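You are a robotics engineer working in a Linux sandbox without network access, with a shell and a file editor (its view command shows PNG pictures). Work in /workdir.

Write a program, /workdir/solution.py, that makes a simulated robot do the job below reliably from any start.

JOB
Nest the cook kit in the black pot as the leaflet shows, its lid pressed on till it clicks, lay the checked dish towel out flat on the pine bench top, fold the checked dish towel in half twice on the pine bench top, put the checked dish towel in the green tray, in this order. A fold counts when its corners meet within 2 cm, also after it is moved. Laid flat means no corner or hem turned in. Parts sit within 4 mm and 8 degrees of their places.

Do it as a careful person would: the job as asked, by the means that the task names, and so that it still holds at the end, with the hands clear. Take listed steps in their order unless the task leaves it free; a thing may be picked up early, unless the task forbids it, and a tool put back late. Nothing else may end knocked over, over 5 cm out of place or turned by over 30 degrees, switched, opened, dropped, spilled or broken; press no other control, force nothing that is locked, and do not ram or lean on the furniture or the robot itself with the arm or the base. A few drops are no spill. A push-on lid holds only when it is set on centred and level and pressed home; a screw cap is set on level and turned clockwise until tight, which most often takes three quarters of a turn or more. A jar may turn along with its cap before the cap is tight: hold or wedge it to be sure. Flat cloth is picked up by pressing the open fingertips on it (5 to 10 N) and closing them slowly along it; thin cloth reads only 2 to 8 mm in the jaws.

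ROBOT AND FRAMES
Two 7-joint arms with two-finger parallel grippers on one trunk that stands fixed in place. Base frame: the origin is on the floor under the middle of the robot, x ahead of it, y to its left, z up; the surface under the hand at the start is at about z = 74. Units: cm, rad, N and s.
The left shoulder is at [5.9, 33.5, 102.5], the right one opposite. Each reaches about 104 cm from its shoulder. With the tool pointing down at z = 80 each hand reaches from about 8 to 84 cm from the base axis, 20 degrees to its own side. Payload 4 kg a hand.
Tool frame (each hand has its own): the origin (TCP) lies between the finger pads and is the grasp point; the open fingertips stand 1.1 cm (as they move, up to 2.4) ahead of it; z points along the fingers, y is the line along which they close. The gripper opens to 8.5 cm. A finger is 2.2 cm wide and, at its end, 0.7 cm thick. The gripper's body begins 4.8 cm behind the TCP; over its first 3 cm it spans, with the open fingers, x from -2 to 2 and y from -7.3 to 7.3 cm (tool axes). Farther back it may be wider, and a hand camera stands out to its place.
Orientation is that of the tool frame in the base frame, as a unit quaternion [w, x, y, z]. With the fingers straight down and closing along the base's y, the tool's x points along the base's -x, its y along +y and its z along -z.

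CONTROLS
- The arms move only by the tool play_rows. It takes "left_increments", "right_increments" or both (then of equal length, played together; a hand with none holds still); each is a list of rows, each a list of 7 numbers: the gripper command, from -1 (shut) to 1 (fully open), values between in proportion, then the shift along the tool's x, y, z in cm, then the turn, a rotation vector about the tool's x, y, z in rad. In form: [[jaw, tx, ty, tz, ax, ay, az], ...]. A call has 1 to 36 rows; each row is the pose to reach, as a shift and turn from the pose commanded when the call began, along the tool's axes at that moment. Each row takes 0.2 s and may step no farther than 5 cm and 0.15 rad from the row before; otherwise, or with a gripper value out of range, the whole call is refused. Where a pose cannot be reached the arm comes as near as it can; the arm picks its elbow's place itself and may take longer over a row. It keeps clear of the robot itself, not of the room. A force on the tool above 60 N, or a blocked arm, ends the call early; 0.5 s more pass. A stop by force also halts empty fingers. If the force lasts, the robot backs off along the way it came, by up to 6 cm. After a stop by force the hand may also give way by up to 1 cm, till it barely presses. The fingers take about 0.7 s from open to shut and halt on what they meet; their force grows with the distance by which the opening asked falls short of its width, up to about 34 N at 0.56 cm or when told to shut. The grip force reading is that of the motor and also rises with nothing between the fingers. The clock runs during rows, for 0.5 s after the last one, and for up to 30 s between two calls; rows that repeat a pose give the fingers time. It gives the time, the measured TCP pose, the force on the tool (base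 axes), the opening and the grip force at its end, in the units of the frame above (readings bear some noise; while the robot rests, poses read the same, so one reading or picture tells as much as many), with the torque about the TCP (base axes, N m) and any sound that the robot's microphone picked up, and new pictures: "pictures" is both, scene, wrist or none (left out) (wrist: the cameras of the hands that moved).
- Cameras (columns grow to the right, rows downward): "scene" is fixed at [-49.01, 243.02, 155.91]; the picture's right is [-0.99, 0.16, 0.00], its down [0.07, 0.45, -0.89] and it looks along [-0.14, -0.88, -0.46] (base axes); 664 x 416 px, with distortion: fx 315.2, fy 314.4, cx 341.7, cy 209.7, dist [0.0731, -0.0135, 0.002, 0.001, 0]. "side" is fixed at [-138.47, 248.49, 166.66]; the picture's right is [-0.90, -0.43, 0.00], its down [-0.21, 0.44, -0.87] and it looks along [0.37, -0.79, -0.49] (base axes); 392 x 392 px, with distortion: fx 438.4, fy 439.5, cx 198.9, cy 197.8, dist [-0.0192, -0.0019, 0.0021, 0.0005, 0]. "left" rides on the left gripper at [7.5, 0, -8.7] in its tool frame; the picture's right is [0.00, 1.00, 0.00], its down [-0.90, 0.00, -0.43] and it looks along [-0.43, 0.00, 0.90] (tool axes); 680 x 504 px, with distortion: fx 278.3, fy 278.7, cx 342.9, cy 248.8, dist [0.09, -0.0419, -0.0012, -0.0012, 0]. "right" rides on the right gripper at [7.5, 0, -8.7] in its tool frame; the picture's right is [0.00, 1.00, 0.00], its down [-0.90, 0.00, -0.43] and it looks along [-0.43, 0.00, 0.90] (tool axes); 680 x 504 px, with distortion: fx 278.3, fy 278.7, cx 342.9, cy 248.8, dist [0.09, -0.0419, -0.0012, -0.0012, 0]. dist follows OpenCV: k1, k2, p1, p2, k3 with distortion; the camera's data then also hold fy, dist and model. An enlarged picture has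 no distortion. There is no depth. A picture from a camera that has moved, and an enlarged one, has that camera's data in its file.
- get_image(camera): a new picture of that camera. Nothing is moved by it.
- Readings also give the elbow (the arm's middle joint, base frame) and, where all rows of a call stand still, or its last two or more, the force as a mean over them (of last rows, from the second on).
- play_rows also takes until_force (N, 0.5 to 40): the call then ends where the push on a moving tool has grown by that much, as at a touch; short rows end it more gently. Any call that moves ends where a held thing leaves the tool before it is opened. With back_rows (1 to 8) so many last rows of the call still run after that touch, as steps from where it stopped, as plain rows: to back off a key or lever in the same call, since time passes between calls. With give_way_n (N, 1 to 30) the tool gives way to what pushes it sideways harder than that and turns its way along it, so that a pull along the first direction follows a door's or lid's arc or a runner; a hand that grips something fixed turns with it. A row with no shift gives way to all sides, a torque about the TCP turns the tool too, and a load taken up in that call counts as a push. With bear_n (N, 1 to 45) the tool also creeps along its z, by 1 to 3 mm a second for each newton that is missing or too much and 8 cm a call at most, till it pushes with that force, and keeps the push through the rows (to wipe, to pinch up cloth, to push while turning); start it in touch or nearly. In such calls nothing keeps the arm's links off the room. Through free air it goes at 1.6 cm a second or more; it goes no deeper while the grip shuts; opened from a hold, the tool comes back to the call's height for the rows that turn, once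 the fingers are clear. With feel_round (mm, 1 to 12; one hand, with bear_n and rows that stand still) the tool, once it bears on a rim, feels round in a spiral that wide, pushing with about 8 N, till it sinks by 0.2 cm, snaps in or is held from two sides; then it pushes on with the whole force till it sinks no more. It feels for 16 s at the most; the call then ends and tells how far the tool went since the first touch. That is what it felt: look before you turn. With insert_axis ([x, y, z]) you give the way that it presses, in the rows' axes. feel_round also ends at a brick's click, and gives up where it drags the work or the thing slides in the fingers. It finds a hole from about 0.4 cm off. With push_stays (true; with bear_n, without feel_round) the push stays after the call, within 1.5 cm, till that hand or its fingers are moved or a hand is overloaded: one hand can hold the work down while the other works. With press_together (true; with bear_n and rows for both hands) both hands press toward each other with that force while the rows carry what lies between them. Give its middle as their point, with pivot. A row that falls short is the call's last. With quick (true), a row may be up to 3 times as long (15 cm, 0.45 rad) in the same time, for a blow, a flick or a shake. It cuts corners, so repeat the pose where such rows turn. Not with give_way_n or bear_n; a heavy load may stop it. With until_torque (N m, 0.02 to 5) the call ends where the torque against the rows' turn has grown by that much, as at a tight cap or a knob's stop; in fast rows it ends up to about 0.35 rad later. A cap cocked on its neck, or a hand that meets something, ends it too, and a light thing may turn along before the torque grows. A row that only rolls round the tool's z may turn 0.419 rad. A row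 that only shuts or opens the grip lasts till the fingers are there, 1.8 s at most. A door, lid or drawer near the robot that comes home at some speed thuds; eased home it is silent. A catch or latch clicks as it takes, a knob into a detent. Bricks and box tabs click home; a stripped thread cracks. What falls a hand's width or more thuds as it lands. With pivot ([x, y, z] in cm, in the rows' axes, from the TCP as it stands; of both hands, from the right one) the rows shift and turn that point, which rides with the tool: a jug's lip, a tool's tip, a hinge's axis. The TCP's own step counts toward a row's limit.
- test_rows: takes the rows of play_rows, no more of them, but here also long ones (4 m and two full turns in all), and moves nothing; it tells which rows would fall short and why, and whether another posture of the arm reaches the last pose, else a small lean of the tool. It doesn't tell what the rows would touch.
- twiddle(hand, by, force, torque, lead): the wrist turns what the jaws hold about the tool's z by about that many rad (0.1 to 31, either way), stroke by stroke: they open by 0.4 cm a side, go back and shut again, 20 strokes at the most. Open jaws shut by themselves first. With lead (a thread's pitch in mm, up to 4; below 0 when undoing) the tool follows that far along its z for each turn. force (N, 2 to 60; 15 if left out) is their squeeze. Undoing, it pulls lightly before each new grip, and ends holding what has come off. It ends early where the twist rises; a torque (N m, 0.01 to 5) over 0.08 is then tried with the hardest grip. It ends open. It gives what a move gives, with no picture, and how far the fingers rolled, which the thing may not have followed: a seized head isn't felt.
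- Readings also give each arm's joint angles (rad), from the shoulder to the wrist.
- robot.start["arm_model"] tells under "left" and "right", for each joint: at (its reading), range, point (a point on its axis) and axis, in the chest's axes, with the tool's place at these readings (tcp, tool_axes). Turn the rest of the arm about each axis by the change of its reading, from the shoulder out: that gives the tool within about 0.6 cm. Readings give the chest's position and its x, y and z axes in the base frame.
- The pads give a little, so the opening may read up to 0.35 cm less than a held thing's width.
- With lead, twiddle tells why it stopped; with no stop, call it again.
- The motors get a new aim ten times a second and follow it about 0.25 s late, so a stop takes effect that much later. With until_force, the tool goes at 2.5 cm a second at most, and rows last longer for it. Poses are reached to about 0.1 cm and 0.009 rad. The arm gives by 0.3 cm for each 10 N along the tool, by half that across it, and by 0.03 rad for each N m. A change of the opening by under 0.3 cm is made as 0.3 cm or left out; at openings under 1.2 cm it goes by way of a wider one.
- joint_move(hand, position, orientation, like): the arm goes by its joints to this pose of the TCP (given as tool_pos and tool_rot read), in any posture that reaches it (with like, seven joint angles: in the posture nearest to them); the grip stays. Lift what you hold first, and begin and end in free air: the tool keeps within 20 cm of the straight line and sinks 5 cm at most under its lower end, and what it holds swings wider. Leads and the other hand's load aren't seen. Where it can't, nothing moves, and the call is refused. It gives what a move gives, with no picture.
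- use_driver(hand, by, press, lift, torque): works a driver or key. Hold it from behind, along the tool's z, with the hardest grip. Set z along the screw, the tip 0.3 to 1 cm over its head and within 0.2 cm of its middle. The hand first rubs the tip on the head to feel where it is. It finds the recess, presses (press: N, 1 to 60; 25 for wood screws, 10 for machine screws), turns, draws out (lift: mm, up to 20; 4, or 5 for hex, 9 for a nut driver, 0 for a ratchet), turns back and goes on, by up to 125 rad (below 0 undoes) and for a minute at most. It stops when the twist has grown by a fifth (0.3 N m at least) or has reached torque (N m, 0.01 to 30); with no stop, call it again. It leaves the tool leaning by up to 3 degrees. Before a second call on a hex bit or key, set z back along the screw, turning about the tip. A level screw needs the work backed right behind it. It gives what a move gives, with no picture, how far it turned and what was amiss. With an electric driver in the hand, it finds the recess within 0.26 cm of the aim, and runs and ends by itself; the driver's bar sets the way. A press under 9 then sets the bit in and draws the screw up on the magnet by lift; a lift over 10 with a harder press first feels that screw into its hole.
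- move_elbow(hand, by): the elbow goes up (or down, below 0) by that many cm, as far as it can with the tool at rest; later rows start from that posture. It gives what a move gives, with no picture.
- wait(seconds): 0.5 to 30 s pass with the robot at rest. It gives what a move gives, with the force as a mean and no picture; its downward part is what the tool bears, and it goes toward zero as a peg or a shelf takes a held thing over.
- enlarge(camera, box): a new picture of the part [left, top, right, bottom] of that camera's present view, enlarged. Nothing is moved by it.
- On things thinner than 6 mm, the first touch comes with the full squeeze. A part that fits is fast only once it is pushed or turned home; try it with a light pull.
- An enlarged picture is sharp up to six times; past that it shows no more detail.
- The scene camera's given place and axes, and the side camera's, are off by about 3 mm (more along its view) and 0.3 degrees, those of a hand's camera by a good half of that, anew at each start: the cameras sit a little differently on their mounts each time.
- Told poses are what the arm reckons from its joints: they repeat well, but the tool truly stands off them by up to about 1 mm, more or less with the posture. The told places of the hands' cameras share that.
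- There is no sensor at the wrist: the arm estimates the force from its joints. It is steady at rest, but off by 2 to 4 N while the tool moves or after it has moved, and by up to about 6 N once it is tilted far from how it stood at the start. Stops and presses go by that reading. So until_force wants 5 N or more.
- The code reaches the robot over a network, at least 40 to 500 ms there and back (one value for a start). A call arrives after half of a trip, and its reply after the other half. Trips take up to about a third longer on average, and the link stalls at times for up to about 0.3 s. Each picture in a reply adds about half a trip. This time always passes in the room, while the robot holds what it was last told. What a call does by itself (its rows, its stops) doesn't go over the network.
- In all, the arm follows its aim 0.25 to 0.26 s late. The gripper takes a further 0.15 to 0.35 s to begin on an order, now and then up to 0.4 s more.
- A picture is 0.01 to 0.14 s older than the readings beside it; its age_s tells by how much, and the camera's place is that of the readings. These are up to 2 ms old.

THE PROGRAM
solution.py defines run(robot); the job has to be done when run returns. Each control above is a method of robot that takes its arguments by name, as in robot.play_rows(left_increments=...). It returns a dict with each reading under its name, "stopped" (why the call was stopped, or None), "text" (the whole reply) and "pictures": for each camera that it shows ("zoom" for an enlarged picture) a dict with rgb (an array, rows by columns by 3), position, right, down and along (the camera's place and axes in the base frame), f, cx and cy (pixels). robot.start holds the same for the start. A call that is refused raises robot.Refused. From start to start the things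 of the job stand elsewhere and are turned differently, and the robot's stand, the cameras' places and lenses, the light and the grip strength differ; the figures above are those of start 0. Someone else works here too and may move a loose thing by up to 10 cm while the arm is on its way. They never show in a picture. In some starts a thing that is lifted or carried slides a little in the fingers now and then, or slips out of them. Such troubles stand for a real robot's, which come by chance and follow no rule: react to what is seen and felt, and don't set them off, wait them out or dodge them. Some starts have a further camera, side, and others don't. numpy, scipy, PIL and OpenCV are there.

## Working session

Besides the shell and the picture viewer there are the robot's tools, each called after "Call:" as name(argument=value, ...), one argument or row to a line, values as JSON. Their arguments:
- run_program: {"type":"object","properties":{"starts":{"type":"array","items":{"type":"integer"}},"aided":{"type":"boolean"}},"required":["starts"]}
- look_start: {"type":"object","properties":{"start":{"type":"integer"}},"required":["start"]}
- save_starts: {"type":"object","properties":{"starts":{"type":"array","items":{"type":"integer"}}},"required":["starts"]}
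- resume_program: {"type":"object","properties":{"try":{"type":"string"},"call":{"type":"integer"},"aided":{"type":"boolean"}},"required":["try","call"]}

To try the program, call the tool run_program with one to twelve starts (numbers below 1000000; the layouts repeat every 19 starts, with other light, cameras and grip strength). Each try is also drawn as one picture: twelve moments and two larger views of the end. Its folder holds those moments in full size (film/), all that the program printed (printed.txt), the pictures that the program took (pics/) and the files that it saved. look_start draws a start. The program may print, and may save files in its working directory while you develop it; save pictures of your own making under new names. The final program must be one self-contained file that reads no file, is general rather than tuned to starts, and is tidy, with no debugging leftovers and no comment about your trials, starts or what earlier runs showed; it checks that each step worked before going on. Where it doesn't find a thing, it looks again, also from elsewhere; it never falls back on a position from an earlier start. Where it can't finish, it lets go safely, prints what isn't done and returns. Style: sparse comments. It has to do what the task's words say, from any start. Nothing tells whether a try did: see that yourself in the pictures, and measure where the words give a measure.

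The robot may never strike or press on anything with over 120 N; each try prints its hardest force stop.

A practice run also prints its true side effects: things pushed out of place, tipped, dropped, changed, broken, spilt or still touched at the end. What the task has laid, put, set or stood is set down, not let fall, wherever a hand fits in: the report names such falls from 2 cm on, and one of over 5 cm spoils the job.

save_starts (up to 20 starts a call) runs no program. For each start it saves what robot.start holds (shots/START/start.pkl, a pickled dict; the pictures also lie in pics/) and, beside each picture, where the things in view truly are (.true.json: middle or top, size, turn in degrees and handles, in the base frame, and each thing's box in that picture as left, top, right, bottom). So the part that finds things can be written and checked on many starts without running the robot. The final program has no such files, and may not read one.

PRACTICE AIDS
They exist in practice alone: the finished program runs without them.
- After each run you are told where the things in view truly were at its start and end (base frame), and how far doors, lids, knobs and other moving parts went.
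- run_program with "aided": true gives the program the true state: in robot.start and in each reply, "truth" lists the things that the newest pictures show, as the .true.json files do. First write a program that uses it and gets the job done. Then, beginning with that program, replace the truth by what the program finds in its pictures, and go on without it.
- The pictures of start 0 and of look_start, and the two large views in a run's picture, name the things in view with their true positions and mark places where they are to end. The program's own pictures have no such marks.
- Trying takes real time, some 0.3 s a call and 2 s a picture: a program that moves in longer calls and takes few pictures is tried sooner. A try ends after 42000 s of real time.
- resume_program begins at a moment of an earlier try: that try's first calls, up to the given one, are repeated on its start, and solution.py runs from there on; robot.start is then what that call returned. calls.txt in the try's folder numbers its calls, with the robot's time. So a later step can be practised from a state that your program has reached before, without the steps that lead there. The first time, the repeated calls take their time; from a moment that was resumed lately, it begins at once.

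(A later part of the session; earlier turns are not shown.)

```bash
cd /workdir && cat src/d_cloth.py src/f_bench.py src/b_see.py dev/dbg.py dev/t.py dev/t_e4.py dev/t_f3.py dev/mock.py mk.sh
```

```text
# ---------------------------------------------------------------- seeing the towel

PITCH = 3.96
CHECKS = np.array([9, 11])
SIZE = CHECKS * PITCH
WHITE, PALE, DARK = 0.3, 0.75, 1.04

# A corner: its tip, the directions of its short and its long hem, and how unlike a flat corner it looks.
Corner = namedtuple('Corner', 'tip hems flaw')


def weave(along, over):
    """The towel's blueness at a place measured from a crossing, along and across the dark stripe."""
    pale, dark = (ramp(abs(wrap(distance, 0.0, PITCH)), 0.8, 0.35) for distance in (along, over))
    return WHITE + np.maximum(pale * (PALE - WHITE), dark * (DARK - WHITE))


def widened(grid, mask, radius):
    return ndimage.distance_transform_edt(~mask) * grid.cell <= radius


class Cloth:
    """What a picture shows of the towel, taken as lying on the bench."""

    def __init__(self, view, pine, low, high, gap=OPEN, z=BENCH + 0.3):
        self.grid = grid = Grid(low, high, 0.2)
        points = grid.points(z)
        colours, seen = view.sample(points)
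        self.seen = seen & view.past_fingers(points, gap)
        tint = tints(colours, pine)
        self.blue = np.clip(tint[..., BLUE] - tint[..., RED], 0, DARK) * ramp(tint[..., BLUE], -0.1, 0.05) * self.seen
        self.stripes = ndimage.binary_opening((self.blue > 0.55) & (tint[..., BLUE] > 0.3), iterations=1)
        labels, count = ndimage.label(~widened(grid, ~widened(grid, self.stripes, 2.4), 2.4))
        sizes = np.bincount(labels[self.stripes], minlength=count + 2)[1:]
        self.mask = ndimage.binary_fill_holes(labels == sizes.argmax() + 1)
        self.area = self.mask.sum() * grid.cell ** 2
        self.points = grid.xy[self.mask]

    def best_matches(self, scores, floor, spacing):
        """Places, layer numbers and values of the local best of a stack of score maps."""
        best, which = scores.max(0), scores.argmax(0)
        peaks = (best == ndimage.maximum_filter(best, int(spacing / self.grid.cell))) & (best > floor)
        return zip(self.grid.xy[peaks], which[peaks], best[peaks])

    def crossings(self):
        """Places where two stripes cross flat, and the dark stripe's direction at each."""
        offsets, weight = self.grid.disc(1.7)
        mean = correlate(self.blue, weight)
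        spread = np.sqrt(np.maximum(correlate(self.blue ** 2, weight) - mean ** 2, 0.02))
        angles, scores = np.arange(30) * np.pi / 30, []
        for angle in angles:
            pattern = weave(offsets @ heading(angle), offsets @ across(heading(angle)))
            pattern -= (pattern * weight).sum()
            scores.append(correlate(self.blue, pattern * weight / np.sqrt((pattern ** 2 * weight).sum())) / spread)
        found = list(self.best_matches(np.array(scores) * self.mask, 0.78, 4.6))
        return np.reshape([xy for xy, _, _ in found], (-1, 2)), [heading(angles[k]) for _, k, _ in found]

    def lattice(self):
        """The largest unbroken patch of crossings, as an array of places by column and row (nan: none)."""
        places, ways = self.crossings()
        free, best = set(range(len(places))), {(0, 0): vec(np.nan, np.nan)}
        while free:
            first = free.pop()
            patch, queue = {(0, 0): places[first]}, [((0, 0), ways[first])]
            for cell, way in queue:
                for step in ((1, 0), (-1, 0), (0, 1), (0, -1)):
                    onward = step[0] * way + step[1] * across(way)
                    offsets = places - patch[cell]
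                    misses = np.hypot((offsets @ onward - PITCH + 0.3) / 1.1, offsets @ across(onward) / 1.2)
                    k, there = misses.argmin(), (cell[0] + step[0], cell[1] + step[1])
                    if misses[k] < 1 and k in free and there not in patch and abs(ways[k] @ way) > 0.85:
                        free.remove(k)
                        patch[there] = places[k]
                        queue.append((there, ways[k] * np.sign(ways[k] @ way)))
            best = max(best, patch, key=len)
        cells = np.array(list(best)) - np.min(list(best), axis=0)
        lattice = np.full((*(cells.max(0) + 1), 2), np.nan)
        lattice[tuple(cells.T)] = list(best.values())
        return lattice

    def corners(self):
        """The corners that lie fairly flat with bare bench beside them, best first."""
        offsets, _ = self.grid.disc(5.6)
        shapes, flaws = [], []
        for angle in np.arange(48) * np.pi / 24:
            ways = heading(angle), across(heading(angle))
            a, b = offsets @ ways[0], offsets @ ways[1]
            inside = ramp(np.minimum(a, b) + PITCH / 2, -0.2, 0.2)
            weight = np.maximum(abs(a + 0.1), abs(b + 0.1)) < 2.9
            beside = (abs(np.minimum(a, b) + 3.4) < 0.6) & (np.maximum(a, b) < 3.5)
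            weight = weight / weight.sum()
            energy = correlate(self.blue ** 2, weight)
            clutter = correlate(self.stripes | ~self.seen, beside / beside.sum())
            for hems, pattern in ((ways, weave(a, b) * inside), (ways[::-1], weave(b, a) * inside)):
                error = energy - 2 * correlate(self.blue, weight * pattern) + (weight * pattern ** 2).sum()
                flaws.append(np.sqrt(np.maximum(error, 0)) + clutter)
                shapes.append(hems)
        found = [Corner(xy - PITCH / 2 * (shapes[k][0] + shapes[k][1]), shapes[k], -float(score))
                 for xy, k, score in self.best_matches(-np.array(flaws) - ~self.mask, -0.25, 8.0)]
        return sorted(found, key=lambda corner: corner.flaw)

    def short_stubs(self, lattice):
        """How many stripes end short of where the hem should be."""
        count = 0
        for rows in (lattice, lattice[::-1], lattice.swapaxes(0, 1), lattice.swapaxes(0, 1)[::-1]):
            outer = np.where(np.isnan(rows[0]), 2 * rows[1] - rows[2], rows[0])
            inner = np.where(np.isnan(rows[1]), (outer + rows[2]) / 2, rows[1])
            for end, before in zip(outer[1:-1], inner[1:-1]):
                way = unit(end - before)
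                spots = end + 1.4 * way + np.outer([-0.4, 0.0, 0.4], across(way))
                count += not (np.isfinite(spots).all() and self.grid.read(self.blue, spots).max() > 0.5)
        return count

    def shift_from(self, earlier, place):
        """How far the cloth round this place has moved since an earlier picture, or None if it is unlike."""
        offsets = np.moveaxis(np.mgrid[-30:31, -30:31], 0, -1) * 0.2
        shared = self.grid.read(self.seen, place + offsets) > 0.99
        now = self.grid.read(blur(self.blue, 1.5), place + offsets)[shared]
        before = blur(earlier.blue, 1.0)
        best = np.zeros(2)
        for step in (0.25, 0.04):
            shifts = best + np.moveaxis(np.mgrid[-5:6, -5:6], 0, -1).reshape(-1, 2) * step
            scores = [np.nan_to_num(np.corrcoef(now, earlier.grid.read(before, place + offsets[shared] - shift))[0, 1])
                      for shift in shifts]
            best = shifts[np.argmax(scores)]
        log('  shift', best, max(scores))
        return best if max(scores) > 0.6 else None

    def outline(self):
        """The smallest rectangle round the cloth: its middle, the way of its shorter sides, and its sides."""
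        middle, sides, degrees = cv2.minAreaRect(self.points.astype(np.float32))
        angle = np.radians(degrees) + np.pi / 2 * (sides[1] < sides[0])
        return vec(*middle), heading(wrap(angle, 0.0, np.pi)), np.sort(sides)


def sheet_fit(lattice, cell):
    """The place of a lattice cell and the steps along columns and rows there, from the crossings round it."""
    cells = np.argwhere(np.isfinite(lattice[..., 0]))
    weight = np.exp(-np.linalg.norm(cells - cell, axis=1) / 0.8)[:, None]
    terms = np.column_stack([np.ones(len(cells)), cells - cell])
    return np.linalg.lstsq(terms * weight, lattice[tuple(cells.T)] * weight, rcond=None)[0]


def sheet_corners(lattice, found):
    """The corners of a whole lattice: as found where they lie flat, else where they belong."""
    corners = []
    for signs in ((1, 1), (1, -1), (-1, 1), (-1, -1)):
        place, *steps = sheet_fit(lattice, np.where(np.array(signs) > 0, 0, CHECKS - 1))
        hems = tuple(sign * unit(step) for sign, step in zip(signs, steps))
        missing = np.isnan(lattice[::signs[0], ::signs[1], 0][:2, :2])
        spare = Corner(place - PITCH / 2 * (hems[0] + hems[1]), hems, 0.25 + 0.06 * missing.sum())
        near = [corner for corner in found if norm(corner.tip - spare.tip) < 2 and not missing[0, 0]]
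        corners.append(near[0] if near else spare)
    return corners


# ---------------------------------------------------------------- the bench and the tray

TRAY_SIDE, TRAY_RIM, TRAY_FLOOR = 29.0, BENCH + 3.0, BENCH + 0.4
LANE = 54.0

Tray = namedtuple('Tray', 'centre turn')


def find_tray(view, pine):
    """The middle and turn of what the picture shows of the green tray, and whether that is all of it."""
    grid = Grid((5, -105), (95, 10), 0.2)
    colours, seen = view.sample(grid.points(TRAY_RIM))
    tint = tints(colours, pine)
    green = seen & (tint[..., BLUE] < -0.08) & (tint[..., RED] < -0.22)
    labels, _ = ndimage.label(ndimage.binary_opening(green, iterations=2))
    cells = grid.xy[labels == np.bincount(labels[labels > 0], minlength=2)[1:].argmax() + 1]
    if len(cells) * grid.cell ** 2 < 100:
        return None, False
    centre, sides, degrees = cv2.minAreaRect(cells.astype(np.float32))
    log('  tray', centre, sides, wrap(degrees, 0, 90), 'true', TRUTH.get('camp tray', {}).get('top'), TRUTH.get('camp tray', {}).get('yaw'))
    tray = Tray(vec(*centre), wrap(np.radians(degrees), 0.0, np.pi / 2))
    return tray, max(abs(side - TRAY_SIDE) for side in sides) < 1.6


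def brightening(view, pine, grid, axis):
    """The change of lightness across each line of the grid, as a median along the line."""
    colours, seen = view.sample(grid.points(BENCH))
    light = np.where(seen, tints(colours, pine)[..., LIGHT], np.nan)
    change = np.roll(light, -3, axis) - np.roll(light, 3, axis)
    profile = np.median(np.nan_to_num(change), axis=1 - axis)
    profile[:3] = profile[-3:] = 0
    return ndimage.uniform_filter1d(profile, 3)


class Bench:
    """Knows the free part of the bench top, and slides the tray out of it and back."""

    def __init__(self, arms, pot):
        self.arms, self.pot = arms, pot
        self.pine = {}
        self.tray = self.home = None

    def place(self, out, right):
        """A place given from the bench's near edge and from the kit board's right edge."""
        return vec(self.edge + out, self.board - right)

    def look(self, hand, target, height, yaw=np.pi):
        self.arms.travel(hand, aimed_pose(hand, target, height, yaw), 92)
        view = self.arms.look(hand)
        self.pine.setdefault(hand, pine_colour(view))
        return view

    def survey(self):
        """Find the bench's near edge and the board's right edge."""
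        for target in (vec(40, -16), vec(34, -6), vec(46, -24)):
            view = self.look('right', self.pot * vec(0, 1) + target, 126)
            grid = Grid((12, self.pot[1] - 40), (42, self.pot[1] - 4), 0.25)
            rise = brightening(view, self.pine['right'], grid, 0)
            self.edge = grid.xy[np.flatnonzero(rise > 0.2).max(initial=3) - 3, 0, 0]
            grid = Grid((self.edge + 6, self.pot[1] - 26), (self.edge + 30, self.pot[1] + 10), 0.25)
            fall = -brightening(view, self.pine['right'], grid, 1)
            self.board = grid.xy[0, np.argmax(fall > 0.6 * fall.max()) + 3, 1]
            log('bench', self.edge, self.board, rise.max(), fall.max(), 'pot says', self.pot - vec(30.3, 6.8))
            if rise.max() > 0.2 and fall.max() > 0.13:
                return
        raise Failed('the free part of the bench is not found')

    def locate_tray(self, guess):
        for offset in ((0, 0), (0, 0), (0, 0), (0, -12), (0, 0), (6, 12), (0, 0)):
            aim = guess + offset
            tray, whole = find_tray(self.look('right', aim, 126), self.pine['right'])
            if whole and norm(tray.centre - aim) < 7:
                return tray
            guess = tray.centre if tray else guess
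        raise Failed('the tray is not found')

    @staticmethod
    def rim_grip(tray, gap):
        """The right hand's pose astride the middle of the tray's left rim."""
        rim = tray.centre + across(heading(tray.turn)) * (TRAY_SIDE / 2 - 0.2)
        return Pose(at(rim, TRAY_RIM - 1.6 + tip_ahead(0.0)), tray.turn + np.pi, gap)

    def slide_tray(self, goal):
        """Take the tray by its rim and slide it to the goal."""
        arms = self.arms
        for _ in range(6):
            self.tray = tray = self.locate_tray(self.tray.centre)
            if norm(tray.centre - goal.centre) < 1.5 and abs(tray.turn - goal.turn) < 0.08:
                return
            grip = self.rim_grip(tray, 3.0)
            arms.travel('right', within_reach('right', grip.shifted(z=3)), 88)
            if not arms.move('right', within_reach('right', grip), step=0.5, until_force=7):
                arms.jaws(['right'], [0.0] * 2)
                log('  rim', arms.width('right'), arms.squeeze('right'))
                if 0.12 < arms.width('right') < 1.0:
                    self.home = self.home or tray
                    stages = [Tray(tray.centre + (goal.centre - tray.centre) * vec(min(2 * t, 1), t),
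                                   tray.turn + (goal.turn - tray.turn) * t) for t in (0.5, 1.0)]
                    arms.move('right', *[within_reach('right', self.rim_grip(stage, 0.0)) for stage in stages], step=1.5)
                    self.tray = goal
                arms.jaws(['right'], [1.6] * 2)
            arms.move('right', within_reach('right', arms.pose('right').shifted(z=8)))
        raise Failed('the tray does not slide')

    def bring_tray(self, right):
        """Set the tray square at the bench's edge, its left rim this far from the board."""
        self.tray = self.tray or Tray(self.place(20, 55), 0.0)
        self.slide_tray(Tray(self.place(TRAY_SIDE / 2 + 2.5, right + TRAY_SIDE / 2), 0.0))

    def return_tray(self):
        if self.home:
            self.slide_tray(self.home)


class Grid:
    """A square-celled map of a level patch; rows run along x, columns along y."""

    def __init__(self, low, high, cell):
        self.low, self.cell = np.asarray(low, float), cell
        self.shape = tuple(np.ceil((np.asarray(high) - self.low) / cell).astype(int))
        self.xy = self.place(np.moveaxis(np.indices(self.shape), 0, -1))

    def place(self, index):
        return self.low + np.asarray(index) * self.cell

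    def index(self, xy):
        return (np.asarray(xy)[..., :2] - self.low) / self.cell

    def points(self, z):
        return np.dstack([self.xy, np.full(self.shape, z)])

    def read(self, layer, xy):
        index = np.moveaxis(self.index(xy), -1, 0)
        flat = ndimage.map_coordinates(layer.astype(np.float32), index.reshape(2, -1), order=1)
        return flat.reshape(index.shape[1:])
< truncated lines 294-358 >
    """For each cell, how much of a circle round it lies on edges that run along it."""
    cosine, sine = edge_field(colours, seen)
    offsets, weight = grid.disc(radius + 0.1, radius - 0.1)
    angle = 2 * np.arctan2(offsets[..., 1], offsets[..., 0])
    return correlate(cosine, weight * np.cos(angle)) + correlate(sine, weight * np.sin(angle))


Circle = namedtuple('Circle', 'centre radius support')


def fit_circle(view, centre, z, radius, reach=0.5, spread=0.0, bright=False):
    """The level circle that best fits the edges (or bright lines) near a guess; support is 0 to 1."""
    spokes = heading(np.linspace(0, 2 * np.pi, 120, endpoint=False)).T
    cell = 0.02
    for span in (reach, 0.12):
        margin = 1.5 * span + spread + 0.4
        radii = np.arange(radius - margin, radius + margin, cell)
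        ring = centre + spokes[:, None] * radii[None, :, None]
        colours, seen = view.sample(np.dstack([ring, np.full(ring.shape[:2], z)]))
        smooth = ndimage.gaussian_filter(log_colour(colours), (0.7, 0.05 / cell, 0), mode=('wrap', 'nearest', 'nearest'))
        if bright:
            light = smooth.mean(-1)
            strength = np.maximum(light - ndimage.grey_opening(light, (1, int(0.4 / cell))), 0) * 6 * seen
        else:
            strength = np.sqrt((np.gradient(smooth, cell, axis=1) ** 2).mean(-1)) * seen
        strength /= strength + 1.2
        steps = np.linspace(-span, span, 25)
        shifts = np.stack(np.meshgrid(steps, steps), -1).reshape(-1, 2)
        best = Circle(centre, radius, -1.0)
        for size in radius + np.arange(-spread, spread + 1e-6, 0.01):
            where = (size + shifts @ spokes.T - radii[0]) / cell
            rays = np.broadcast_to(np.arange(len(spokes)), where.shape)
            scores = ndimage.map_coordinates(strength, [rays, where], order=1).mean(1)
            if scores.max() > best.support:
                best = Circle(centre + shifts[scores.argmax()], size, float(scores.max()))
        centre = best.centre
    return best

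# ================================================================ development hooks
import pickle, traceback, os, time as _time
KEEP, TRUTH, TAG = [], {}, ['']

class Spy:
    def __init__(s, robot):
        s._r = robot; s.Refused = robot.Refused; s.start = robot.start; s.now = dict(robot.start); s._note(robot.start); s.n = 0
    def _note(s, r):
        for t in r.get('truth') or []: TRUTH[t['name']] = t
        if 'left_tool_pos' in r: s.now = {k: v for k, v in r.items() if k not in ('pictures', 'truth', 'arm_model')}
        if r.get('pictures'):
            pics = {k: dict(p, rgb=cv2.imencode('.png', np.ascontiguousarray(p['rgb']))[1]) for k, p in r['pictures'].items() if k not in ('scene', 'side')}
            KEEP.append({'pictures': pics, 'truth': r.get('truth'), 'last': s.now, 'tag': TAG[0]})
        for x in (r.get('text') or '').split('\n'):
            if 'out of reach' in x or 'heard' in x or ('stopped' in x and 'force on the tool changed' not in x): log('   !!', x[:170])
        return r
    def __getattr__(s, name):
        f = getattr(s._r, name)
        def call(**kw):
            s.n += name != 'test_rows'
            return s._note(f(**kw)) if name != 'test_rows' else f(**kw)
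        return call

SPY, LOG = [None], []
def log(*a):
    s = SPY[0]
    def f(v):
        if isinstance(v, (np.ndarray, list, tuple)):
            try: return str(np.round(np.array(v, float), 2).tolist())
            except Exception: return str(v)
        return f'{v:.2f}' if isinstance(v, (float, np.floating)) else str(v)
    LOG.append((f"[{s.n} {s.now.get('time', 0):.0f}s p{len(KEEP) - 1}] " if s else '') + ' '.join(f(v) for v in a))

def spied(body):
    def run(robot):
        SPY[0] = Spy.__new__(Spy); SPY[0].n = 0; SPY[0].now = {}; SPY[0].__init__(robot)
        try:
            body(SPY[0])
        except Exception:
            log(traceback.format_exc()); print(traceback.format_exc().strip().split('\n')[-1][-200:])
        finally:
            pickle.dump(KEEP, open('keep.pkl', 'wb')); open('log.txt', 'w').write('\n'.join(LOG) + '\n')
    return run

TRUE_NAME = {'pot': 'black billy pot', 'windscreen ring': 'windscreen ring', 'brass dish': 'brass dish', 'can stove': 'purple can stove', 'flame cover': 'orange flame cover', 'fuel measure': 'white fuel measure', 'lid': 'billy lid'}
def T(part): return np.array(TRUTH.get(TRUE_NAME[part.name], {}).get('centre', [np.nan] * 3)[:2])
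def TZ(part): return TRUTH.get(TRUE_NAME[part.name], {}).get('centre', [np.nan] * 3)[2] - part.height / 2
def towel(tag=''):
    t = TRUTH['checked dish towel']; C = np.array(t['own_corners'])
    log(tag, 'towel', ' '.join('%.0f,%.0f,%.1f' % (c[0], c[1], c[2] - 74) for c in C), t['lies_open'], 'top %.1f' % (t['top_z'] - 74), 'sides', ' '.join('%.1f' % norm(C[i] - C[i - 1]) for i in range(4))); return C
def corners_now():
    SPY[0].get_image(camera='scene'); KEEP.pop()
    return np.array(TRUTH['checked dish towel']['own_corners'])
def folds(tag):
    C = corners_now() if tag in ('laid', 'hang') else np.array(TRUTH['checked dish towel']['own_corners'])
    if np.ptp(C[:, :2], axis=0).max() > 20:
        C = C[np.argsort(-C[:, 1])]; P = [c[np.argsort(-c[:, 2])] for c in (C[:2], C[2:])]
        log('RESULT', tag, 'bottom-top L', np.round(P[0][1] - P[0][0], 1), 'R', np.round(P[1][1] - P[1][0], 1))
    elif tag == 'hang':
        log('RESULT', tag, np.round(C - C.mean(0), 1))
    else:
        log('  by index', np.round(C - vec(*C.mean(0)[:2], 74), 1))
        C = C[np.argsort(-C[:, 2])]
        log('RESULT', tag, 'max %.1f' % max(norm((a - b)[:2]) for a in C for b in C), np.round(C[1:] - C[0], 1))
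def laid(*a):
    C = corners_now(); t = TRUTH['checked dish towel']
    log('RESULT lay', *a, t['lies_open'], 'top %.1f' % (t['top_z'] - 74), ' '.join('%.1f' % norm(C[i] - C[i - 1]) for i in range(4)))
def aimed(poses):
    if TAG[0] == 'fold1':
        C = np.array(TRUTH['checked dish towel']['own_corners'])[:, :2]
        M = [(C[i] + C[i - 1]) / 2 for i in range(4) if norm(C[i] - C[i - 1]) > 39]
        if len(M) == 2:
            tips = {h: (p.p + p.matrix[:, 2] * tip_ahead(p.gap))[:2] for h, p in poses.items()}
            n = across(unit(M[0] - M[1])); n *= np.sign(n @ across(tips['left'] - tips['right']))
            log('RESULT aim back', [(t - M[0]) @ n for t in tips.values()])
import random as _random
VARIANT = {}
def pick(name, options):
    v = _random.SystemRandom().choice(options); log('RESULT pick', name, v) if name != 'style' else 0; return v
FIX = {}
_pick = pick
def pick(name, options): return _pick(name, [FIX[name]] if name in FIX else options)
def setup(robot, E, B):
    a = Arms(robot); a.pause(0.5)
    b = Bench(a, vec(E + 30.3, B + 6.8)); b.edge, b.board = E, B
    b.tray = Tray(b.place(17, 68.5), 0.0)
    return a, b, Towel(a, b)
def closeups(arms):
    if FIX.get('close'):
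        for h in HANDS: arms.look(h, (270, 280, 410, 384))

def body(robot):
    a = Arms(robot)
    a.square_up('left', camera_pose('left', (56, 24), 126, np.pi)); a.square_up('right', camera_pose('right', (56, -36), 126, np.pi))
    view = a.look('left'); pot = find_parts(view, [POT])['pot']
    b = Bench(a, pot); b.pine['left'] = pine_colour(view); TAG[0] = 'bench'
    b.survey(); Towel(a, b).run()

run = spied(body)

def show(tag):
    C = corners_now(); log('RESULT', tag, np.round(C - vec(0, 0, 74), 1), 'top', TRUTH['checked dish towel']['top_z'] - 74); return C

def body(robot):
    a, b, t = setup(robot, 21.75, 2.0); t.layers = 2; f = t.fingers; TAG[0] = 'x'
    a.travel('right', Pose(vec(50, -42, 95), np.pi, OPEN), 95); a.travel('left', Pose(vec(35, -8, 95), 0.3, OPEN), 95)
    C0 = corners_now()[:, :2]; v = unit(C0[2] + C0[1] - C0[3] - C0[0]); u = -across(v)
    L, R = (C0[1] + C0[2]) / 2, (C0[0] + C0[3]) / 2
    gap = 5.9; start = L - v * 3.75; way = -v
    poses = {'left': pinch_pose('left', start + 2.0 * u, angle_of(u), gap, [], 0.0, 0.05), 'right': pinch_pose('right', start + 19.0 * u, angle_of(u) + np.pi, gap, [], 0.0, 0.05)}
    a.both({'right': poses['right'].shifted(y=-14, z=12), 'left': poses['left'].shifted(z=12)})
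    a.both({h: p.shifted(z=8) for h, p in poses.items()})
    f.pinch(poses, 8, way); show('pinched')
    base = {h: a.pose(h) for h in HANDS}; s0 = (f.tip('left')[:2] - L) @ way
    def to(s, z): return {h: p.shifted(*(way * (s - s0)), z - 0.4) for h, p in base.items()}
    a.both(to(8, 5), to(13, 9), to(19, 10), to(25, 7), to(28.5, 3), to(29.2, 1.2), step=1.2)
    show('over'); [a.look(h) for h in HANDS]
    a.play({h: [a.pose(h).shifted(*(-way * g / 2)).but(gap=g) for g in np.linspace(1, 8, 8)] for h in HANDS}); a.pause(1.5)
    show('open'); [a.look(h) for h in HANDS]
    a.both({h: a.pose(h).shifted(*(way * 6), 1.0) for h in HANDS}, step=0.7); a.pause(1)
    show('swept'); [a.look(h) for h in HANDS]
    f.withdraw(HANDS); a.move('left', a.pose('left').shifted(y=25)); t.look(b.place(18, 30), 112); show('end')

run = spied(body)

def half_pinch(a, f, places, gap0, gap1, press, tilt):
    poses = {}
    for h, p in places.items():
        pose = Pose(at(p, BENCH + 0.3), -np.pi / 2 * SIDE[h], gap0, vec(tilt, -SIDE[h] * 0.2))
        poses[h] = pose.but(p=pose.p + vec(0, 0, 0.22) - pose.matrix[:, 2] * tip_ahead(gap0))
    hands = list(poses)
    a.both(*[{h: within_reach(h, p.shifted(z=r)) for h, p in poses.items()} for r in (14, 3)])
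    a.both({h: p.shifted(z=0.2) for h, p in poses.items()}, step=0.5, until_force=12)
    a.play({h: [a.pose(h).but(gap=gap0)] * 7 for h in poses}, bear_n=press)
    f.stroke(hands, gap1, press, 8, (1, 0))
    for h in hands: a.look(h)
    folds('laid')
    f.withdraw(hands)

def body(robot):
    a, b, t = setup(robot, 21.75, 2.0); t.layers = 2; f = t.fingers
    a.mount['left'] += vec(-0.37, 0.04, 0); a.mount['right'] += vec(-0.02, 0.04, 0)
    TAG[0] = 'state'; cloth = t.look(b.place(18, 22), 118); lattice = cloth.lattice()
    if lattice[4, -1, 0] < lattice[4, 0, 0]: lattice = lattice[:, ::-1]
    ends = [sheet_fit(lattice, (4, row))[0] + vec(0, OFFSET) for row in (0.05, 4.45)]
    log(ends, corners_now())
    t.fold(cloth, ends, GAP, -12.5, 19.5)
    t.layers = 4; cloth = t.look(b.place(18, 22), 118); folds('fold2')
    C = corners_now(); hem = C[:, 0].min(); y = C[:, 1].mean()
    half_pinch(a, f, {'left': vec(hem + 0.3 + 3.2, y - 2), 'right': vec(hem + 0.3 + 3.2, y - 19.5)}, 6.4, 3.2, 6, 0.04)
    t.look(b.place(18, 22), 118); folds('adjusted')

OFFSET, GAP = 1.35, 8.3
run = spied(body)
"""Kinematic stand-in for the robot: mock.py E B"""
import sys, glob, pickle
exec(''.join(open(f).read() for f in sorted(glob.glob('/workdir/src/*.py'))))
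E, B = float(sys.argv[1]), float(sys.argv[2]); TAG = ['']; TRUTH = {}
def log(*a):
    if len(sys.argv) > 3: print(*[np.round(v, 2) if isinstance(v, (float, np.ndarray)) else v for v in a])
closeups = towel = folds = laid = aimed = lambda *a: None
pick = lambda n, o: o[-1]
W = dict(origin=vec(E + 6, B - 45), angle=0.1, size=vec(SIZE[0], 30), tray=Tray(vec(E + 20, B - 57), 0.2), swap=False)
def render(p, M):
    ax = np.array([M @ vec(0, 1, 0), M @ unit(vec(-0.9, 0, -0.43)), M @ unit(vec(-0.43, 0, 0.9))]); o = p + M @ vec(7.5, 0, -8.7)
    v, u = np.mgrid[:504, :680]; d = np.dstack([(u - 340) / 278, (v - 250) / 278, np.ones(u.shape)]) @ ax
    P = lambda z: (o + d * ((z - o[2]) / np.minimum(d[..., 2:], -1e-3)))[..., :2]
    q = P(74); im = np.zeros((504, 680, 3)) + (70, 60, 50); im[q[..., 0] > E] = (215, 175, 125)
    im[(q[..., 1] > B) & (q[..., 0] > E + 4) & (q[..., 0] < E + 37)] = (130, 100, 80)
    t = W['tray']; r = P(77) - t.centre; im[(abs(r @ heading(t.turn)) < 14.5) & (abs(r @ across(heading(t.turn))) < 14.5)] = (75, 120, 55)
    r = P(74.3) - W['origin']; a, b = r @ heading(W['angle']), r @ across(heading(W['angle']))
    m = (a > 0) & (b > 0) & (a < W['size'][0]) & (b < W['size'][1]); im[m] = (215, 200, 185)
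    if W['swap']: a, b = b, a
    im[m & (abs(a % PITCH - PITCH / 2) < 0.58)] = (110, 135, 165); im[m & (abs(b % PITCH - PITCH / 2) < 0.58)] = (55, 85, 140)
    return dict(rgb=cv2.GaussianBlur(im, (0, 0), 0.8), position=o, right=ax[0], down=ax[1], along=ax[2], f=278., cx=340., cy=250.)
class Robot:
    def __init__(s):
        s.p = {h: vec(50, 20 * SIDE[h], 101) for h in HANDS}; s.M = {h: DOWN for h in HANDS}; s.g = {h: 8.5 for h in HANDS}; s.t = 0; s.start = s.reply(); s.worst = {}
    def reply(s, **k):
        r = dict(stopped=None, text='', **k)
        for h in HANDS:
            x, y, z, w = Rotation.from_matrix(s.M[h]).as_quat()
            r.update({h + '_tool_pos': s.p[h].copy(), h + '_tool_rot': [w, x, y, z], h + '_finger_gap': max(s.g[h], 0.3), h + '_grip_force': 30, h + '_force': [0, 0, 0]})
        return r
    def play_rows(s, **k):
        rows = {h: np.array(k[h + '_increments']) for h in HANDS if h + '_increments' in k}; p0, M0 = dict(s.p), dict(s.M)
        n = len(next(iter(rows.values()))); assert 1 <= n <= 36; s.t += 0.2 * n + 0.7
        for i in range(n):
            for h, r in rows.items():
                p, M = p0[h] + M0[h] @ r[i, 1:4], M0[h] @ Rotation.from_rotvec(r[i, 4:]).as_matrix()
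                assert norm(p - s.p[h]) <= 5 and Rotation.from_matrix(s.M[h].T @ M).magnitude() <= 0.15, (TAG, norm(p - s.p[h]), Rotation.from_matrix(s.M[h].T @ M).magnitude())
                s.p[h], s.M[h], s.g[h] = p, M, (r[i, 0] + 1) * 4.25
                d = norm(p - M[:, 2] * 31 - SHOULDER[h]); tw = twist(h, p, np.arctan2(-M[0, 1], M[1, 1]))
                w = s.worst.setdefault((TAG[0], h[0]), [99, 0, 0, 0, 99]); w[:4] = min(w[0], d), max(w[1], d), max(w[2], tw), max(w[3], np.arccos(min(1, -M[2, 2])))
            w[4] = min(w[4], *[norm(s.p['left'] - s.M['left'][:, 2] * a - s.p['right'] + s.M['right'][:, 2] * a) for a in (8, 20, 31)])
        return s.reply()
    def get_image(s, camera): return s.reply(pictures={camera: render(s.p[camera], s.M[camera])})
    def wait(s, seconds): return s.reply()
def after(cls, name, f):
    g = getattr(cls, name)
    def h(self, *a, **k): r = g(self, *a, **k); f(self, *a); return r
    setattr(cls, name, h)
after(Towel, 'lay', lambda s, *a: W.update(origin=vec(E + 3, B - 49), angle=0.0, size=SIZE, swap=False))
def drawn(s, y, depth, edge, end):
    first = TAG[0] == 'fold1'; size = vec(SIZE[1] / 2, SIZE[0]) if first else SIZE / 2
    W.update(origin=vec(end[0] + 1 - size[0], y - size[1] / 2), size=size, swap=first)
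after(Towel, 'draw_on', drawn)
g0 = Bench.rim_grip
def rg(tray, gap):
    if gap == 0: W['tray'] = tray
    return g0(tray, gap)
Bench.rim_grip = staticmethod(rg)
if __name__ == '__main__':
    r = Robot(); a = Arms(r); b = Bench(a, vec(E + 30.3, B + 6.8))
    try:
        b.survey(); Towel(a, b).run(); print('done', r.t)
    finally:
        for k, w in r.worst.items(): print(k, 'dist %.1f..%.1f twist %.2f lean %.2f apart %.1f' % tuple(w))
cd /workdir; cat src/*.py dev/dbg.py ${1:-dev/t.py} > solution.py; python3 -c "import ast;ast.parse(open('solution.py').read())"
```

```bash
cd /workdir && ls runs | tail -15; for r in 043 044 045 046 047 048; do echo "== $r"; cat runs/${r}_start*/log.txt | grep -v "state towel\|shift" | cut -c1-230 | head -40; done; cat dev/t_e3.py
```

```text
038_start109
038_start110
038_start111
039_start101
040_start101
041_start101
042_start101
043_start101
044_start101
045_start101
046_start101
047_start101
048_start101
049_start101
050_start101
== 043
[11 301s p0] RESULT 2 [2.5, 0.0] z 0.21 0.23 F [0.5, 0.4, 2.3] dx [1.7, 2.1, 2.1, 1.8] dy [0.5, -0.4, -0.4, 0.5] after [1.7, 2.1, 2.1, 1.8] top 1.10
[20 312s p0] RESULT 2 [-2.5, 0.0] z 0.26 0.22 F [1.8, -1.1, 3.4] dx [-1.6, -1.1, -1.1, -1.7] dy [-0.3, 0.5, 0.5, -0.4] after [-2.0, -1.1, -1.1, -2.2] top 1.20
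[29 322s p0] RESULT 5 [2.5, 0.0] z 0.20 0.18 F [-1.5, -0.2, 5.0] dx [1.6, 2.0, 2.0, 1.7] dy [0.3, -0.4, -0.4, 0.4] after [1.6, 2.0, 2.0, 1.7] top 1.20
[38 332s p0] RESULT 5 [-2.5, 0.0] z 0.21 0.19 F [3.2, 0.7, 4.6] dx [-1.6, -1.7, -1.7, -1.7] dy [-0.6, 0.3, 0.3, -0.6] after [-1.7, -1.8, -1.8, -1.8] top 1.20
[46 343s p0]    !! stopped in row 1 (left hand): the held thing left the tool; the commanded pose is now the measured one
[47 343s p0] RESULT 12 [2.5, 0.0] z 0.15 0.18 F [-1.8, -1.0, 12.7] dx [1.5, 1.9, 1.9, 1.6] dy [0.3, -0.7, -0.7, 0.3] after [1.7, 1.9, 1.9, 1.7] top 1.10
[55 353s p0]    !! stopped in row 1 (left hand): the held thing left the tool; the commanded pose is now the measured one
[56 353s p0] RESULT 12 [-2.5, 0.0] z 0.18 0.17 F [3.9, 0.0, 11.3] dx [-1.3, -1.6, -1.6, -1.3] dy [-0.8, 0.0, 0.0, -0.7] after [-1.7, -1.7, -1.7, -1.7] top 1.10
[65 363s p0] RESULT 4 [0.0, 2.5] z 0.21 0.24 F [1.0, -1.8, 2.7] dx [-1.2, 0.5, 0.5, -1.2] dy [2.8, 2.3, 2.3, 2.8] after [-1.3, 0.5, 0.5, -1.2] top 1.20
== 044
[5 287s p1] [[30.93, -20.11], [48.13, -20.74]] [[29.3, -40.0, 74.1], [29.4, -4.4, 74.1], [29.3, -3.8, 74.7], [29.3, -39.0, 74.3]]
[13 308s p3]   pinched l 0.32/3 r 0.52/5
[14 312s p3]   pinched l 0.24/17 r 0.40/28
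[18 321s p3] RESULT hang [[-0.9, -11.3, -5.0], [2.8, -3.1, -1.9], [-0.2, 7.4, 4.8], [-1.6, 6.9, 2.1]]
[21 328s p3]   by index [[-5.2, -8.8, 0.1], [-2.8, -5.2, 0.1], [5.9, 7.3, 0.1], [2.1, 6.8, 0.1]]
[21 328s p3] RESULT laid max 19.6 [[2.4, 3.6, 0.0], [11.1, 16.1, 0.0], [7.3, 15.6, 0.0]]
[27 341s p4]   by index [[-5.1, -8.9, 0.1], [-2.9, -5.2, 0.1], [5.6, 7.3, 0.1], [2.4, 6.8, 0.1]]
[27 341s p4] RESULT fold2 max 19.5 [[2.3, 3.7, 0.0], [10.8, 16.2, 0.0], [7.5, 15.7, 0.0]]
[31 350s p4]    !! right hand out of reach, approached as far as the arm can: row 3 (row 3: joint 4 at its end (1 is at the shoulder); short by 0.6 cm and 0.035 rad)
[36 355s p6]   by index [[-5.2, -8.9, 0.1], [-2.8, -5.2, 0.1], [5.6, 7.3, 0.1], [2.3, 6.8, 0.1]]
[36 355s p6] RESULT laid max 19.5 [[2.4, 3.7, 0.0], [10.8, 16.2, 0.0], [7.5, 15.7, 0.0]]
[41 367s p7]   by index [[-5.2, -8.9, 0.1], [-2.8, -5.2, 0.1], [5.6, 7.3, 0.1], [2.3, 6.8, 0.1]]
[41 367s p7] RESULT adjusted max 19.5 [[2.4, 3.7, 0.0], [10.8, 16.2, 0.0], [7.5, 15.7, 0.0]]
== 045
[5 287s p1] [[30.93, -20.26], [48.13, -20.89]] [[29.3, -40.0, 74.1], [29.4, -4.4, 74.1], [29.3, -3.8, 74.7], [29.3, -39.0, 74.3]]
[13 308s p3]   pinched l 0.72/3 r 0.40/24
[14 311s p3]   pinched l 0.52/28 r 0.40/23
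[18 320s p3] RESULT hang [[-0.3, -1.0, -2.8], [-0.4, 0.6, 1.8], [1.4, 0.9, 2.0], [-0.8, -0.4, -1.0]]
[21 328s p3]   by index [[-3.5, -1.2, 0.1], [1.9, 0.4, 0.4], [3.3, 1.4, 0.1], [-1.8, -0.6, 0.1]]
[21 328s p3] RESULT laid max 7.3 [[-5.4, -1.7, -0.3], [1.4, 1.0, -0.3], [-3.7, -1.1, -0.3]]
[27 341s p4]   by index [[-3.4, -1.2, 0.1], [2.0, 0.5, 0.4], [3.3, 1.4, 0.1], [-1.8, -0.6, 0.1]]
[27 341s p4] RESULT fold2 max 7.2 [[-5.4, -1.7, -0.3], [1.3, 0.9, -0.3], [-3.8, -1.1, -0.3]]
[36 355s p6]   by index [[-2.2, -1.2, 0.1], [0.8, 0.5, 0.2], [2.1, 1.4, 0.1], [-0.8, -0.6, 0.2]]
[36 355s p6] RESULT laid max 5.0 [[-1.6, -1.1, 0.0], [-3.0, -1.6, -0.1], [1.3, 0.9, -0.1]]
[41 368s p7]   by index [[-3.1, -1.4, 0.1], [1.8, 0.6, 0.4], [3.2, 1.5, 0.1], [-1.9, -0.6, 0.2]]
[41 368s p7] RESULT adjusted max 6.9 [[-3.7, -1.2, -0.2], [-4.9, -1.9, -0.3], [1.4, 0.9, -0.3]]
== 046
[8 300s p0] turned [[45.8, -39.4, 74.1], [22.2, -25.4, 74.1], [21.6, -25.3, 74.7], [45.0, -38.7, 74.3]] [40.35, -21.89, 74.21]
[11 303s p0] RESULT 39.89 [[21.5, -25.2, 0.7], [22.1, -25.3, 0.1]] [45.4, 46.2]
[14 306s p0] RESULT 39.32 [[21.2, -25.1, 0.7], [21.8, -25.2, 0.1]] [45.8, 46.6]
[17 309s p0] RESULT 38.67 [[21.0, -24.9, 0.7], [21.6, -25.1, 0.1]] [46.1, 47.0]
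[20 312s p0] RESULT 38.09 [[20.8, -24.8, 0.7], [21.4, -25.0, 0.1]] [46.3, 47.3]
[23 315s p0] RESULT 37.49 [[20.5, -24.7, 0.7], [21.1, -24.8, 0.1]] [46.6, 47.5]
[26 318s p0] RESULT 36.91 [[20.1, -24.5, 0.7], [20.7, -24.7, 0.1]] [46.8, 47.8]
[29 321s p0] RESULT 36.28 [[19.7, -24.3, 0.7], [20.3, -24.5, -0.1]] [47.0, 48.0]
[32 324s p0] RESULT 35.71 [[19.1, -24.2, 0.6], [19.8, -24.3, -0.3]] [47.2, 48.2]
[35 327s p0] RESULT 35.13 [[18.5, -24.1, 0.2], [19.6, -24.2, -1.1]] [47.4, 48.3]
[38 330s p0] RESULT 34.45 [[18.0, -24.0, -1.0], [19.3, -24.2, -1.9]] [47.5, 48.5]
[41 333s p0] RESULT 33.95 [[17.8, -24.0, -1.5], [19.6, -24.0, -2.6]] [47.5, 48.5]
[44 336s p0] RESULT 33.29 [[17.4, -24.0, -2.2], [19.2, -24.1, -3.2]] [47.5, 48.5]
[47 338s p0] RESULT 32.66 [[17.7, -24.1, -3.6], [19.9, -24.0, -4.1]] [47.4, 48.4]
[50 342s p0] RESULT 32.08 [[18.0, -24.1, -4.7], [19.9, -24.2, -4.8]] [47.2, 48.2]
[53 344s p0] RESULT 31.51 [[18.5, -24.2, -5.7], [20.2, -24.2, -5.5]] [47.1, 48.0]
[56 348s p0] RESULT 30.89 [[18.7, -24.8, -6.9], [20.6, -24.7, -6.4]] [46.7, 47.7]
[59 350s p0] RESULT 30.30 [[19.7, -31.1, -8.7], [21.1, -30.5, -8.2]] [46.3, 47.2]
[62 353s p0] RESULT 29.68 [[20.2, -31.7, -9.2], [21.5, -31.0, -8.7]] [45.9, 46.9]
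[63 357s p0]    !! right hand out of reach, approached as far as the arm can: row 12 (row 12: the arm would meet the other arm; short by 0.5 cm and 0.0 rad)
== 047
[11 313s p0]   pinched l 0.48/4 r 0.36/28
[12 316s p0]   pinched l 0.36/28 r 0.36/28
[14 318s p0] RESULT [6.5, 0.0, 2.0, 3.3, 0.0, 7.0] w [0.36, 0.36] pre 0.6 1.0 len 35.2 outer mis -0.7 skew -1.1 inner mis -3.2 skew -1.4 in-out 1.9
[20 330s p0]    !! stopped in row 12 (left hand): the force on the tool passed its limit at 64 N (the readings are from after the stop) (hand on the other arm); the commanded pose is now th
[32 354s p0]   pinched l 0.84/28 r 0.36/28
[33 355s p0]   pinched l 0.88/28 r 0.36/27
[34 358s p0]   pinched l 0.88/27 r 0.36/28
[35 360s p0]   pinched l 0.88/28 r 0.36/28
[38 364s p0] RESULT [6.5, 0.0, 2.0, 3.3, 0.1, 7.0] w [0.88, 0.36] pre 0.9 2.0 len 18.5 outer mis -0.1 skew -0.7 inner mis -0.5 skew 1.0 in-out -1.9
[44 376s p0]    !! stopped in row 12 (right hand): the arm was blocked (hand on the other arm); the commanded pose is now the measured one
[45 377s p0]    !! left hand out of reach, approached as far as the arm can: row 1 (row 1: the arm would meet the other arm; short by 0.3 cm and 0.017 rad)
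[47 382s p0]    !! stopped in row 12 (left hand): the arm was blocked (hand on the other arm); the commanded pose is now the measured one
[56 402s p0]   pinched l 1.04/27 r 1.12/28
[57 406s p0]   pinched l 0.96/28 r 1.08/28
[58 408s p0]   pinched l 0.96/27 r 1.04/27
[59 411s p0]   pinched l 0.96/28 r 0.96/25
[62 416s p0] RESULT [7.5, 0.0, 2.0, 3.3, 0.0, 7.0] w [0.88, 0.92] pre 3.3 -1.2 len 10.6 outer mis 1.7 skew -1.8 inner mis 0.1 skew 1.5 in-out -1.3
[68 429s p0]    !! right hand out of reach, approached as far as the arm can: row 12 (row 12: the arm would meet the other arm; short by 0.7 cm and 0.14 rad)
[68 429s p0]    !! stopped in row 13 (right hand): the arm was blocked (hand on the other arm); the commanded pose is now the measured one
[71 439s p0]    !! stopped in row 11 (left hand): the force on the tool passed its limit at 65 N (the readings are from after the stop) (hand on the other arm); the commanded pose is now th
[80 460s p0]   pinched l 1.04/19 r 0.96/22
[81 463s p0]   pinched l 0.88/28 r 0.84/24
[82 466s p0]   pinched l 0.88/28 r 0.84/27
[83 467s p0]   pinched l 0.88/26 r 0.84/28
[86 471s p0] RESULT [8.3, 0.0, 2.0, 3.3, 0.0, 7.0] w [0.84, 0.84] pre 1.2 -0.7 len 7.4 outer mis -0.2 skew -2.2 inner mis -1.1 skew 0.3 in-out -0.5
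[92 486s p0]    !! right hand out of reach, approached as far as the arm can: row 14 (row 14: the arm would meet the other arm; short by 0.4 cm and 0.087 rad)
[92 486s p0]    !! stopped in row 14 (right hand): the force on the tool passed its limit at 64 N (the readings are from after the stop) (hand on the other arm); the commanded pose is now t
[93 487s p0]    !! stopped in row 1 (left hand): the arm was blocked (hand on the other arm); the commanded pose is now the measured one
[95 491s p0]    !! stopped in row 11 (left hand): the arm was blocked (hand on the other arm); the commanded pose is now the measured one
[104 516s p0]   pinched l 1.00/27 r 0.52/4
[105 518s p0]   pinched l 1.00/26 r 0.32/28
[106 520s p0]   pinched l 1.00/27 r 0.32/28
[107 522s p0]   pinched l 1.00/27 r 0.32/28
[110 526s p0] RESULT [6.5, 0.5, 2.0, 3.3, 0.0, 7.0] w [1.0, 0.32] pre 2.0 -0.6 len 7.9 outer mis 0.4 skew -0.8 inner mis 0.0 skew 1.8 in-out -1.4
[116 542s p0]    !! left hand out of reach, approached as far as the arm can: row 9 (row 9: the arm would meet the other arm; short by 0.5 cm and 0.07 rad)
[116 542s p0]    !! right hand out of reach, approached as far as the arm can: row 9 (row 9: the arm would meet the other arm; short by 0.3 cm and 0.07 rad)
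[117 543s p0]    !! stopped in row 1 (left hand): the arm was blocked (hand on the other arm); the commanded pose is now the measured one
[129 568s p0]   pinched l 1.20/27 r 0.88/24
[130 571s p0]   pinched l 1.20/27 r 0.88/28
[131 574s p0]   pinched l 1.20/26 r 0.92/28
== 048
[10 306s p0]   pinched l 1.20/26 r 0.96/23
[11 312s p0]   pinched l 1.20/24 r 0.40/6
[12 323s p0]   pinched l 0.48/7 r 0.44/3
[13 325s p0]   pinched l 0.40/27 r 0.32/28
[15 328s p0] RESULT [6.5, 0.0, 2.0, 3.3, 0.0, 7.0] w [0.4, 0.32] pre 0.6 1.0 len 35.2 outer mis -0.4 skew -0.5 inner mis -1.9 skew -0.2 in-out 0.7
[20 336s p0]   after 22.50
[33 365s p0]   pinched l 0.40/28 r 0.92/27
[34 367s p0]   pinched l 0.40/28 r 0.96/28
[35 370s p0]   pinched l 0.40/28 r 0.96/25
[36 372s p0]   pinched l 0.40/28 r 0.96/26
[39 377s p0] RESULT [6.5, 0.0, 2.0, 3.3, 0.1, 7.0] w [0.4, 0.96] pre 0.2 0.9 len 34.4 outer mis -0.9 skew -1.0 inner mis -2.4 skew -0.9 in-out 0.9
[44 386s p0]   after 19.00
[51 399s p0] short [[29.3, -40.2], [27.7, -13.3], [27.4, -13.0], [29.2, -39.0]]
[52 399s p0]   after 26.00
[59 410s p0] short [[29.9, -37.1], [29.5, -3.7], [29.2, -3.3], [29.6, -35.1]]
[60 410s p0]   after 31.80
[73 434s p0]   pinched l 0.24/26 r 0.80/22
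[74 437s p0]   pinched l 0.24/25 r 0.32/18
[76 439s p0] RESULT [6.5, 0.5, 2.0, 3.3, 0.0, 7.0] w [0.24, 0.32] pre 1.0 1.6 len 34.7 outer mis -3.3 skew 0.6 inner mis -5.2 skew 0.6 in-out -0.0
[81 448s p0]   after 18.20
[88 462s p0] short [[29.5, -34.9], [27.4, -6.2], [31.3, -3.7], [33.4, -34.0]]
[89 462s p0]   after 30.30
[102 492s p0]   pinched l 0.72/4 r 0.16/23
[103 494s p0]   pinched l 0.36/28 r 0.16/22
[105 496s p0] RESULT [6.5, 0.0, 3.1, 3.1, 0.0, 7.0] w [0.36, 0.16] pre 1.5 -0.0 len 35.4 outer mis -0.8 skew -3.5 inner mis -1.9 skew -0.9 in-out 0.2
[110 505s p0]   after 19.30
[123 534s p0]   pinched l 0.92/21 r 0.36/28
[124 537s p0]   pinched l 0.96/26 r 0.36/28
[125 539s p0]   pinched l 0.92/28 r 0.36/28
[126 541s p0]   pinched l 0.92/27 r 0.36/28
[129 546s p0] RESULT [5.5, 0.0, 2.0, 3.3, 0.0, 7.0] w [0.96, 0.36] pre -0.3 0.6 len 33.7 outer mis 0.2 skew -1.1 inner mis -0.7 skew 1.3 in-out 0.4
[134 555s p0]   after 17.00
[140 570s p0]    !! stopped in row 3 (right hand): the held thing left the tool; the commanded pose is now the measured one
[147 592s p0]   pinched l 0.60/3 r 0.36/28
[148 594s p0]   pinched l 0.36/28 r 0.36/27
[150 597s p0] RESULT [7.5, 1.6, 2.0, 3.3, 0.0, 7.0] w [0.36, 0.36] pre 0.3 -0.2 len 35.0 outer mis -2.8 skew 0.8 inner mis -2.5 skew 3.3 in-out 0.2
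[155 606s p0]   after 21.40
[161 620s p0]    !! stopped in row 3 (right hand): the held thing left the tool; the commanded pose is now the measured one
[168 642s p0]   pinched l 0.68/3 r 0.64/7
[169 645s p0]   pinched l 0.40/28 r 0.48/28

def restore(a, f):
    C = corners_now()[:, :2]; log('  after', C[2, 1] - C[3, 1]); L, R = (C[1] + C[2]) / 2, (C[0] + C[3]) / 2
    places = {'left': L + vec(10.5, -2.5), 'right': R + vec(10.5, 2.5)}
    poses = {h: pinch_pose(h, p, SIDE[h] * np.pi / 2, 8.4, [], 0.0, -0.15) for h, p in places.items()}
    a.both({h: within_reach(h, a.pose(h).but(p=p.p + vec(0, 3 * SIDE[h], 9))) for h, p in poses.items()})
    a.both(*[{h: within_reach(h, p.shifted(y=y * SIDE[h], z=r)) for h, p in poses.items()} for y, r in ((3, 9), (0, 2))])
    a.both({h: p.shifted(z=0.3) for h, p in poses.items()}, step=0.7, until_force=10)
    a.play({h: [a.pose(h).but(gap=8.4)] * 5 for h in HANDS}, bear_n=3)
    goal = {'left': vec(29.3, -22 + 18.2), 'right': vec(29.3, -22 - 18.2)}
    a.both({h: a.pose(h).shifted(*(goal[h] - c)) for h, c in zip(HANDS, (L, R))}, step=1.0, bear_n=3)
    f.withdraw(HANDS)

def trial(a, f, gap, offset, inset, far, lean, press):
    C0 = corners_now()[:, :2]; v = unit(C0[2] + C0[1] - C0[3] - C0[0]); u = -across(v); mid = C0.mean(0) + offset * v
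    ridge = angle_of(u)
    poses = {'left': pinch_pose('left', mid + inset * u, ridge, gap, [], 0.0, lean), 'right': pinch_pose('right', mid + (21.8 - far) * u, ridge + np.pi, gap, [], 0.0, lean)}
    if norm(C0[2] - C0[3]) < 32: log('short', C0); return restore(a, f)
    a.both(*[{h: within_reach(h, p.shifted(y=y * SIDE[h], z=8)) for h, p in poses.items()} for y in (16, 0)])
    f.pinch(poses, press, (0, 0)); w = [a.width(h) for h in HANDS]
    a.both({h: a.pose(h).shifted(z=10) for h in HANDS}, step=1.5)
    C = corners_now()[:, :2] - f.tip('left')[:2]; U, V = C @ u, C @ v; U0, V0 = (C0 - mid) @ u, (C0 - mid) @ v
    log('RESULT', (gap, offset, inset, far, lean, press), 'w', w, 'pre %.1f %.1f len %.1f' % (V0[2] - V0[1], V0[3] - V0[0], V0[2] - V0[3]),
        'outer mis %.1f skew %.1f' % (V[2] + V[3], U[2] - U[3]), 'inner mis %.1f skew %.1f' % (V[1] + V[0], U[1] - U[0]), 'in-out %.1f' % ((V[1] - V[0]) - (V[2] - V[3])))
    a.both({h: a.pose(h).shifted(z=-9.8) for h in HANDS}, step=1.5)
    f.spread(HANDS, 8.0); restore(a, f)

def body(robot):
    a, b, t = setup(robot, 21.75, 2.0); t.layers = 2; f = t.fingers
    a.travel('right', Pose(vec(50, -36, 95), np.pi, OPEN), 95); a.travel('left', Pose(vec(35, -8, 95), 0.5, OPEN), 95)
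    for config in CONFIGS:
        trial(a, f, *config)

CONFIGS = [(6.5, 0, 2.0, 3.3, 0.0, 7), (6.5, 0, 2.0, 3.3, 0.1, 7), (7.5, 0, 2.0, 3.3, 0.0, 7), (8.3, 0, 2.0, 3.3, 0.0, 7), (6.5, 0.5, 2.0, 3.3, 0.0, 7), (6.5, -0.5, 2.0, 3.3, 0.0, 7),
           (6.5, 0, 3.1, 3.1, 0.0, 7), (5.5, 0, 2.0, 3.3, 0.0, 7), (7.5, 1.6, 2.0, 3.3, 0.0, 7), (7.5, -1.6, 2.0, 3.3, 0.0, 7), (6.5, 0, 2.0, 3.3, 0.0, 7)]
run = spied(body)
```

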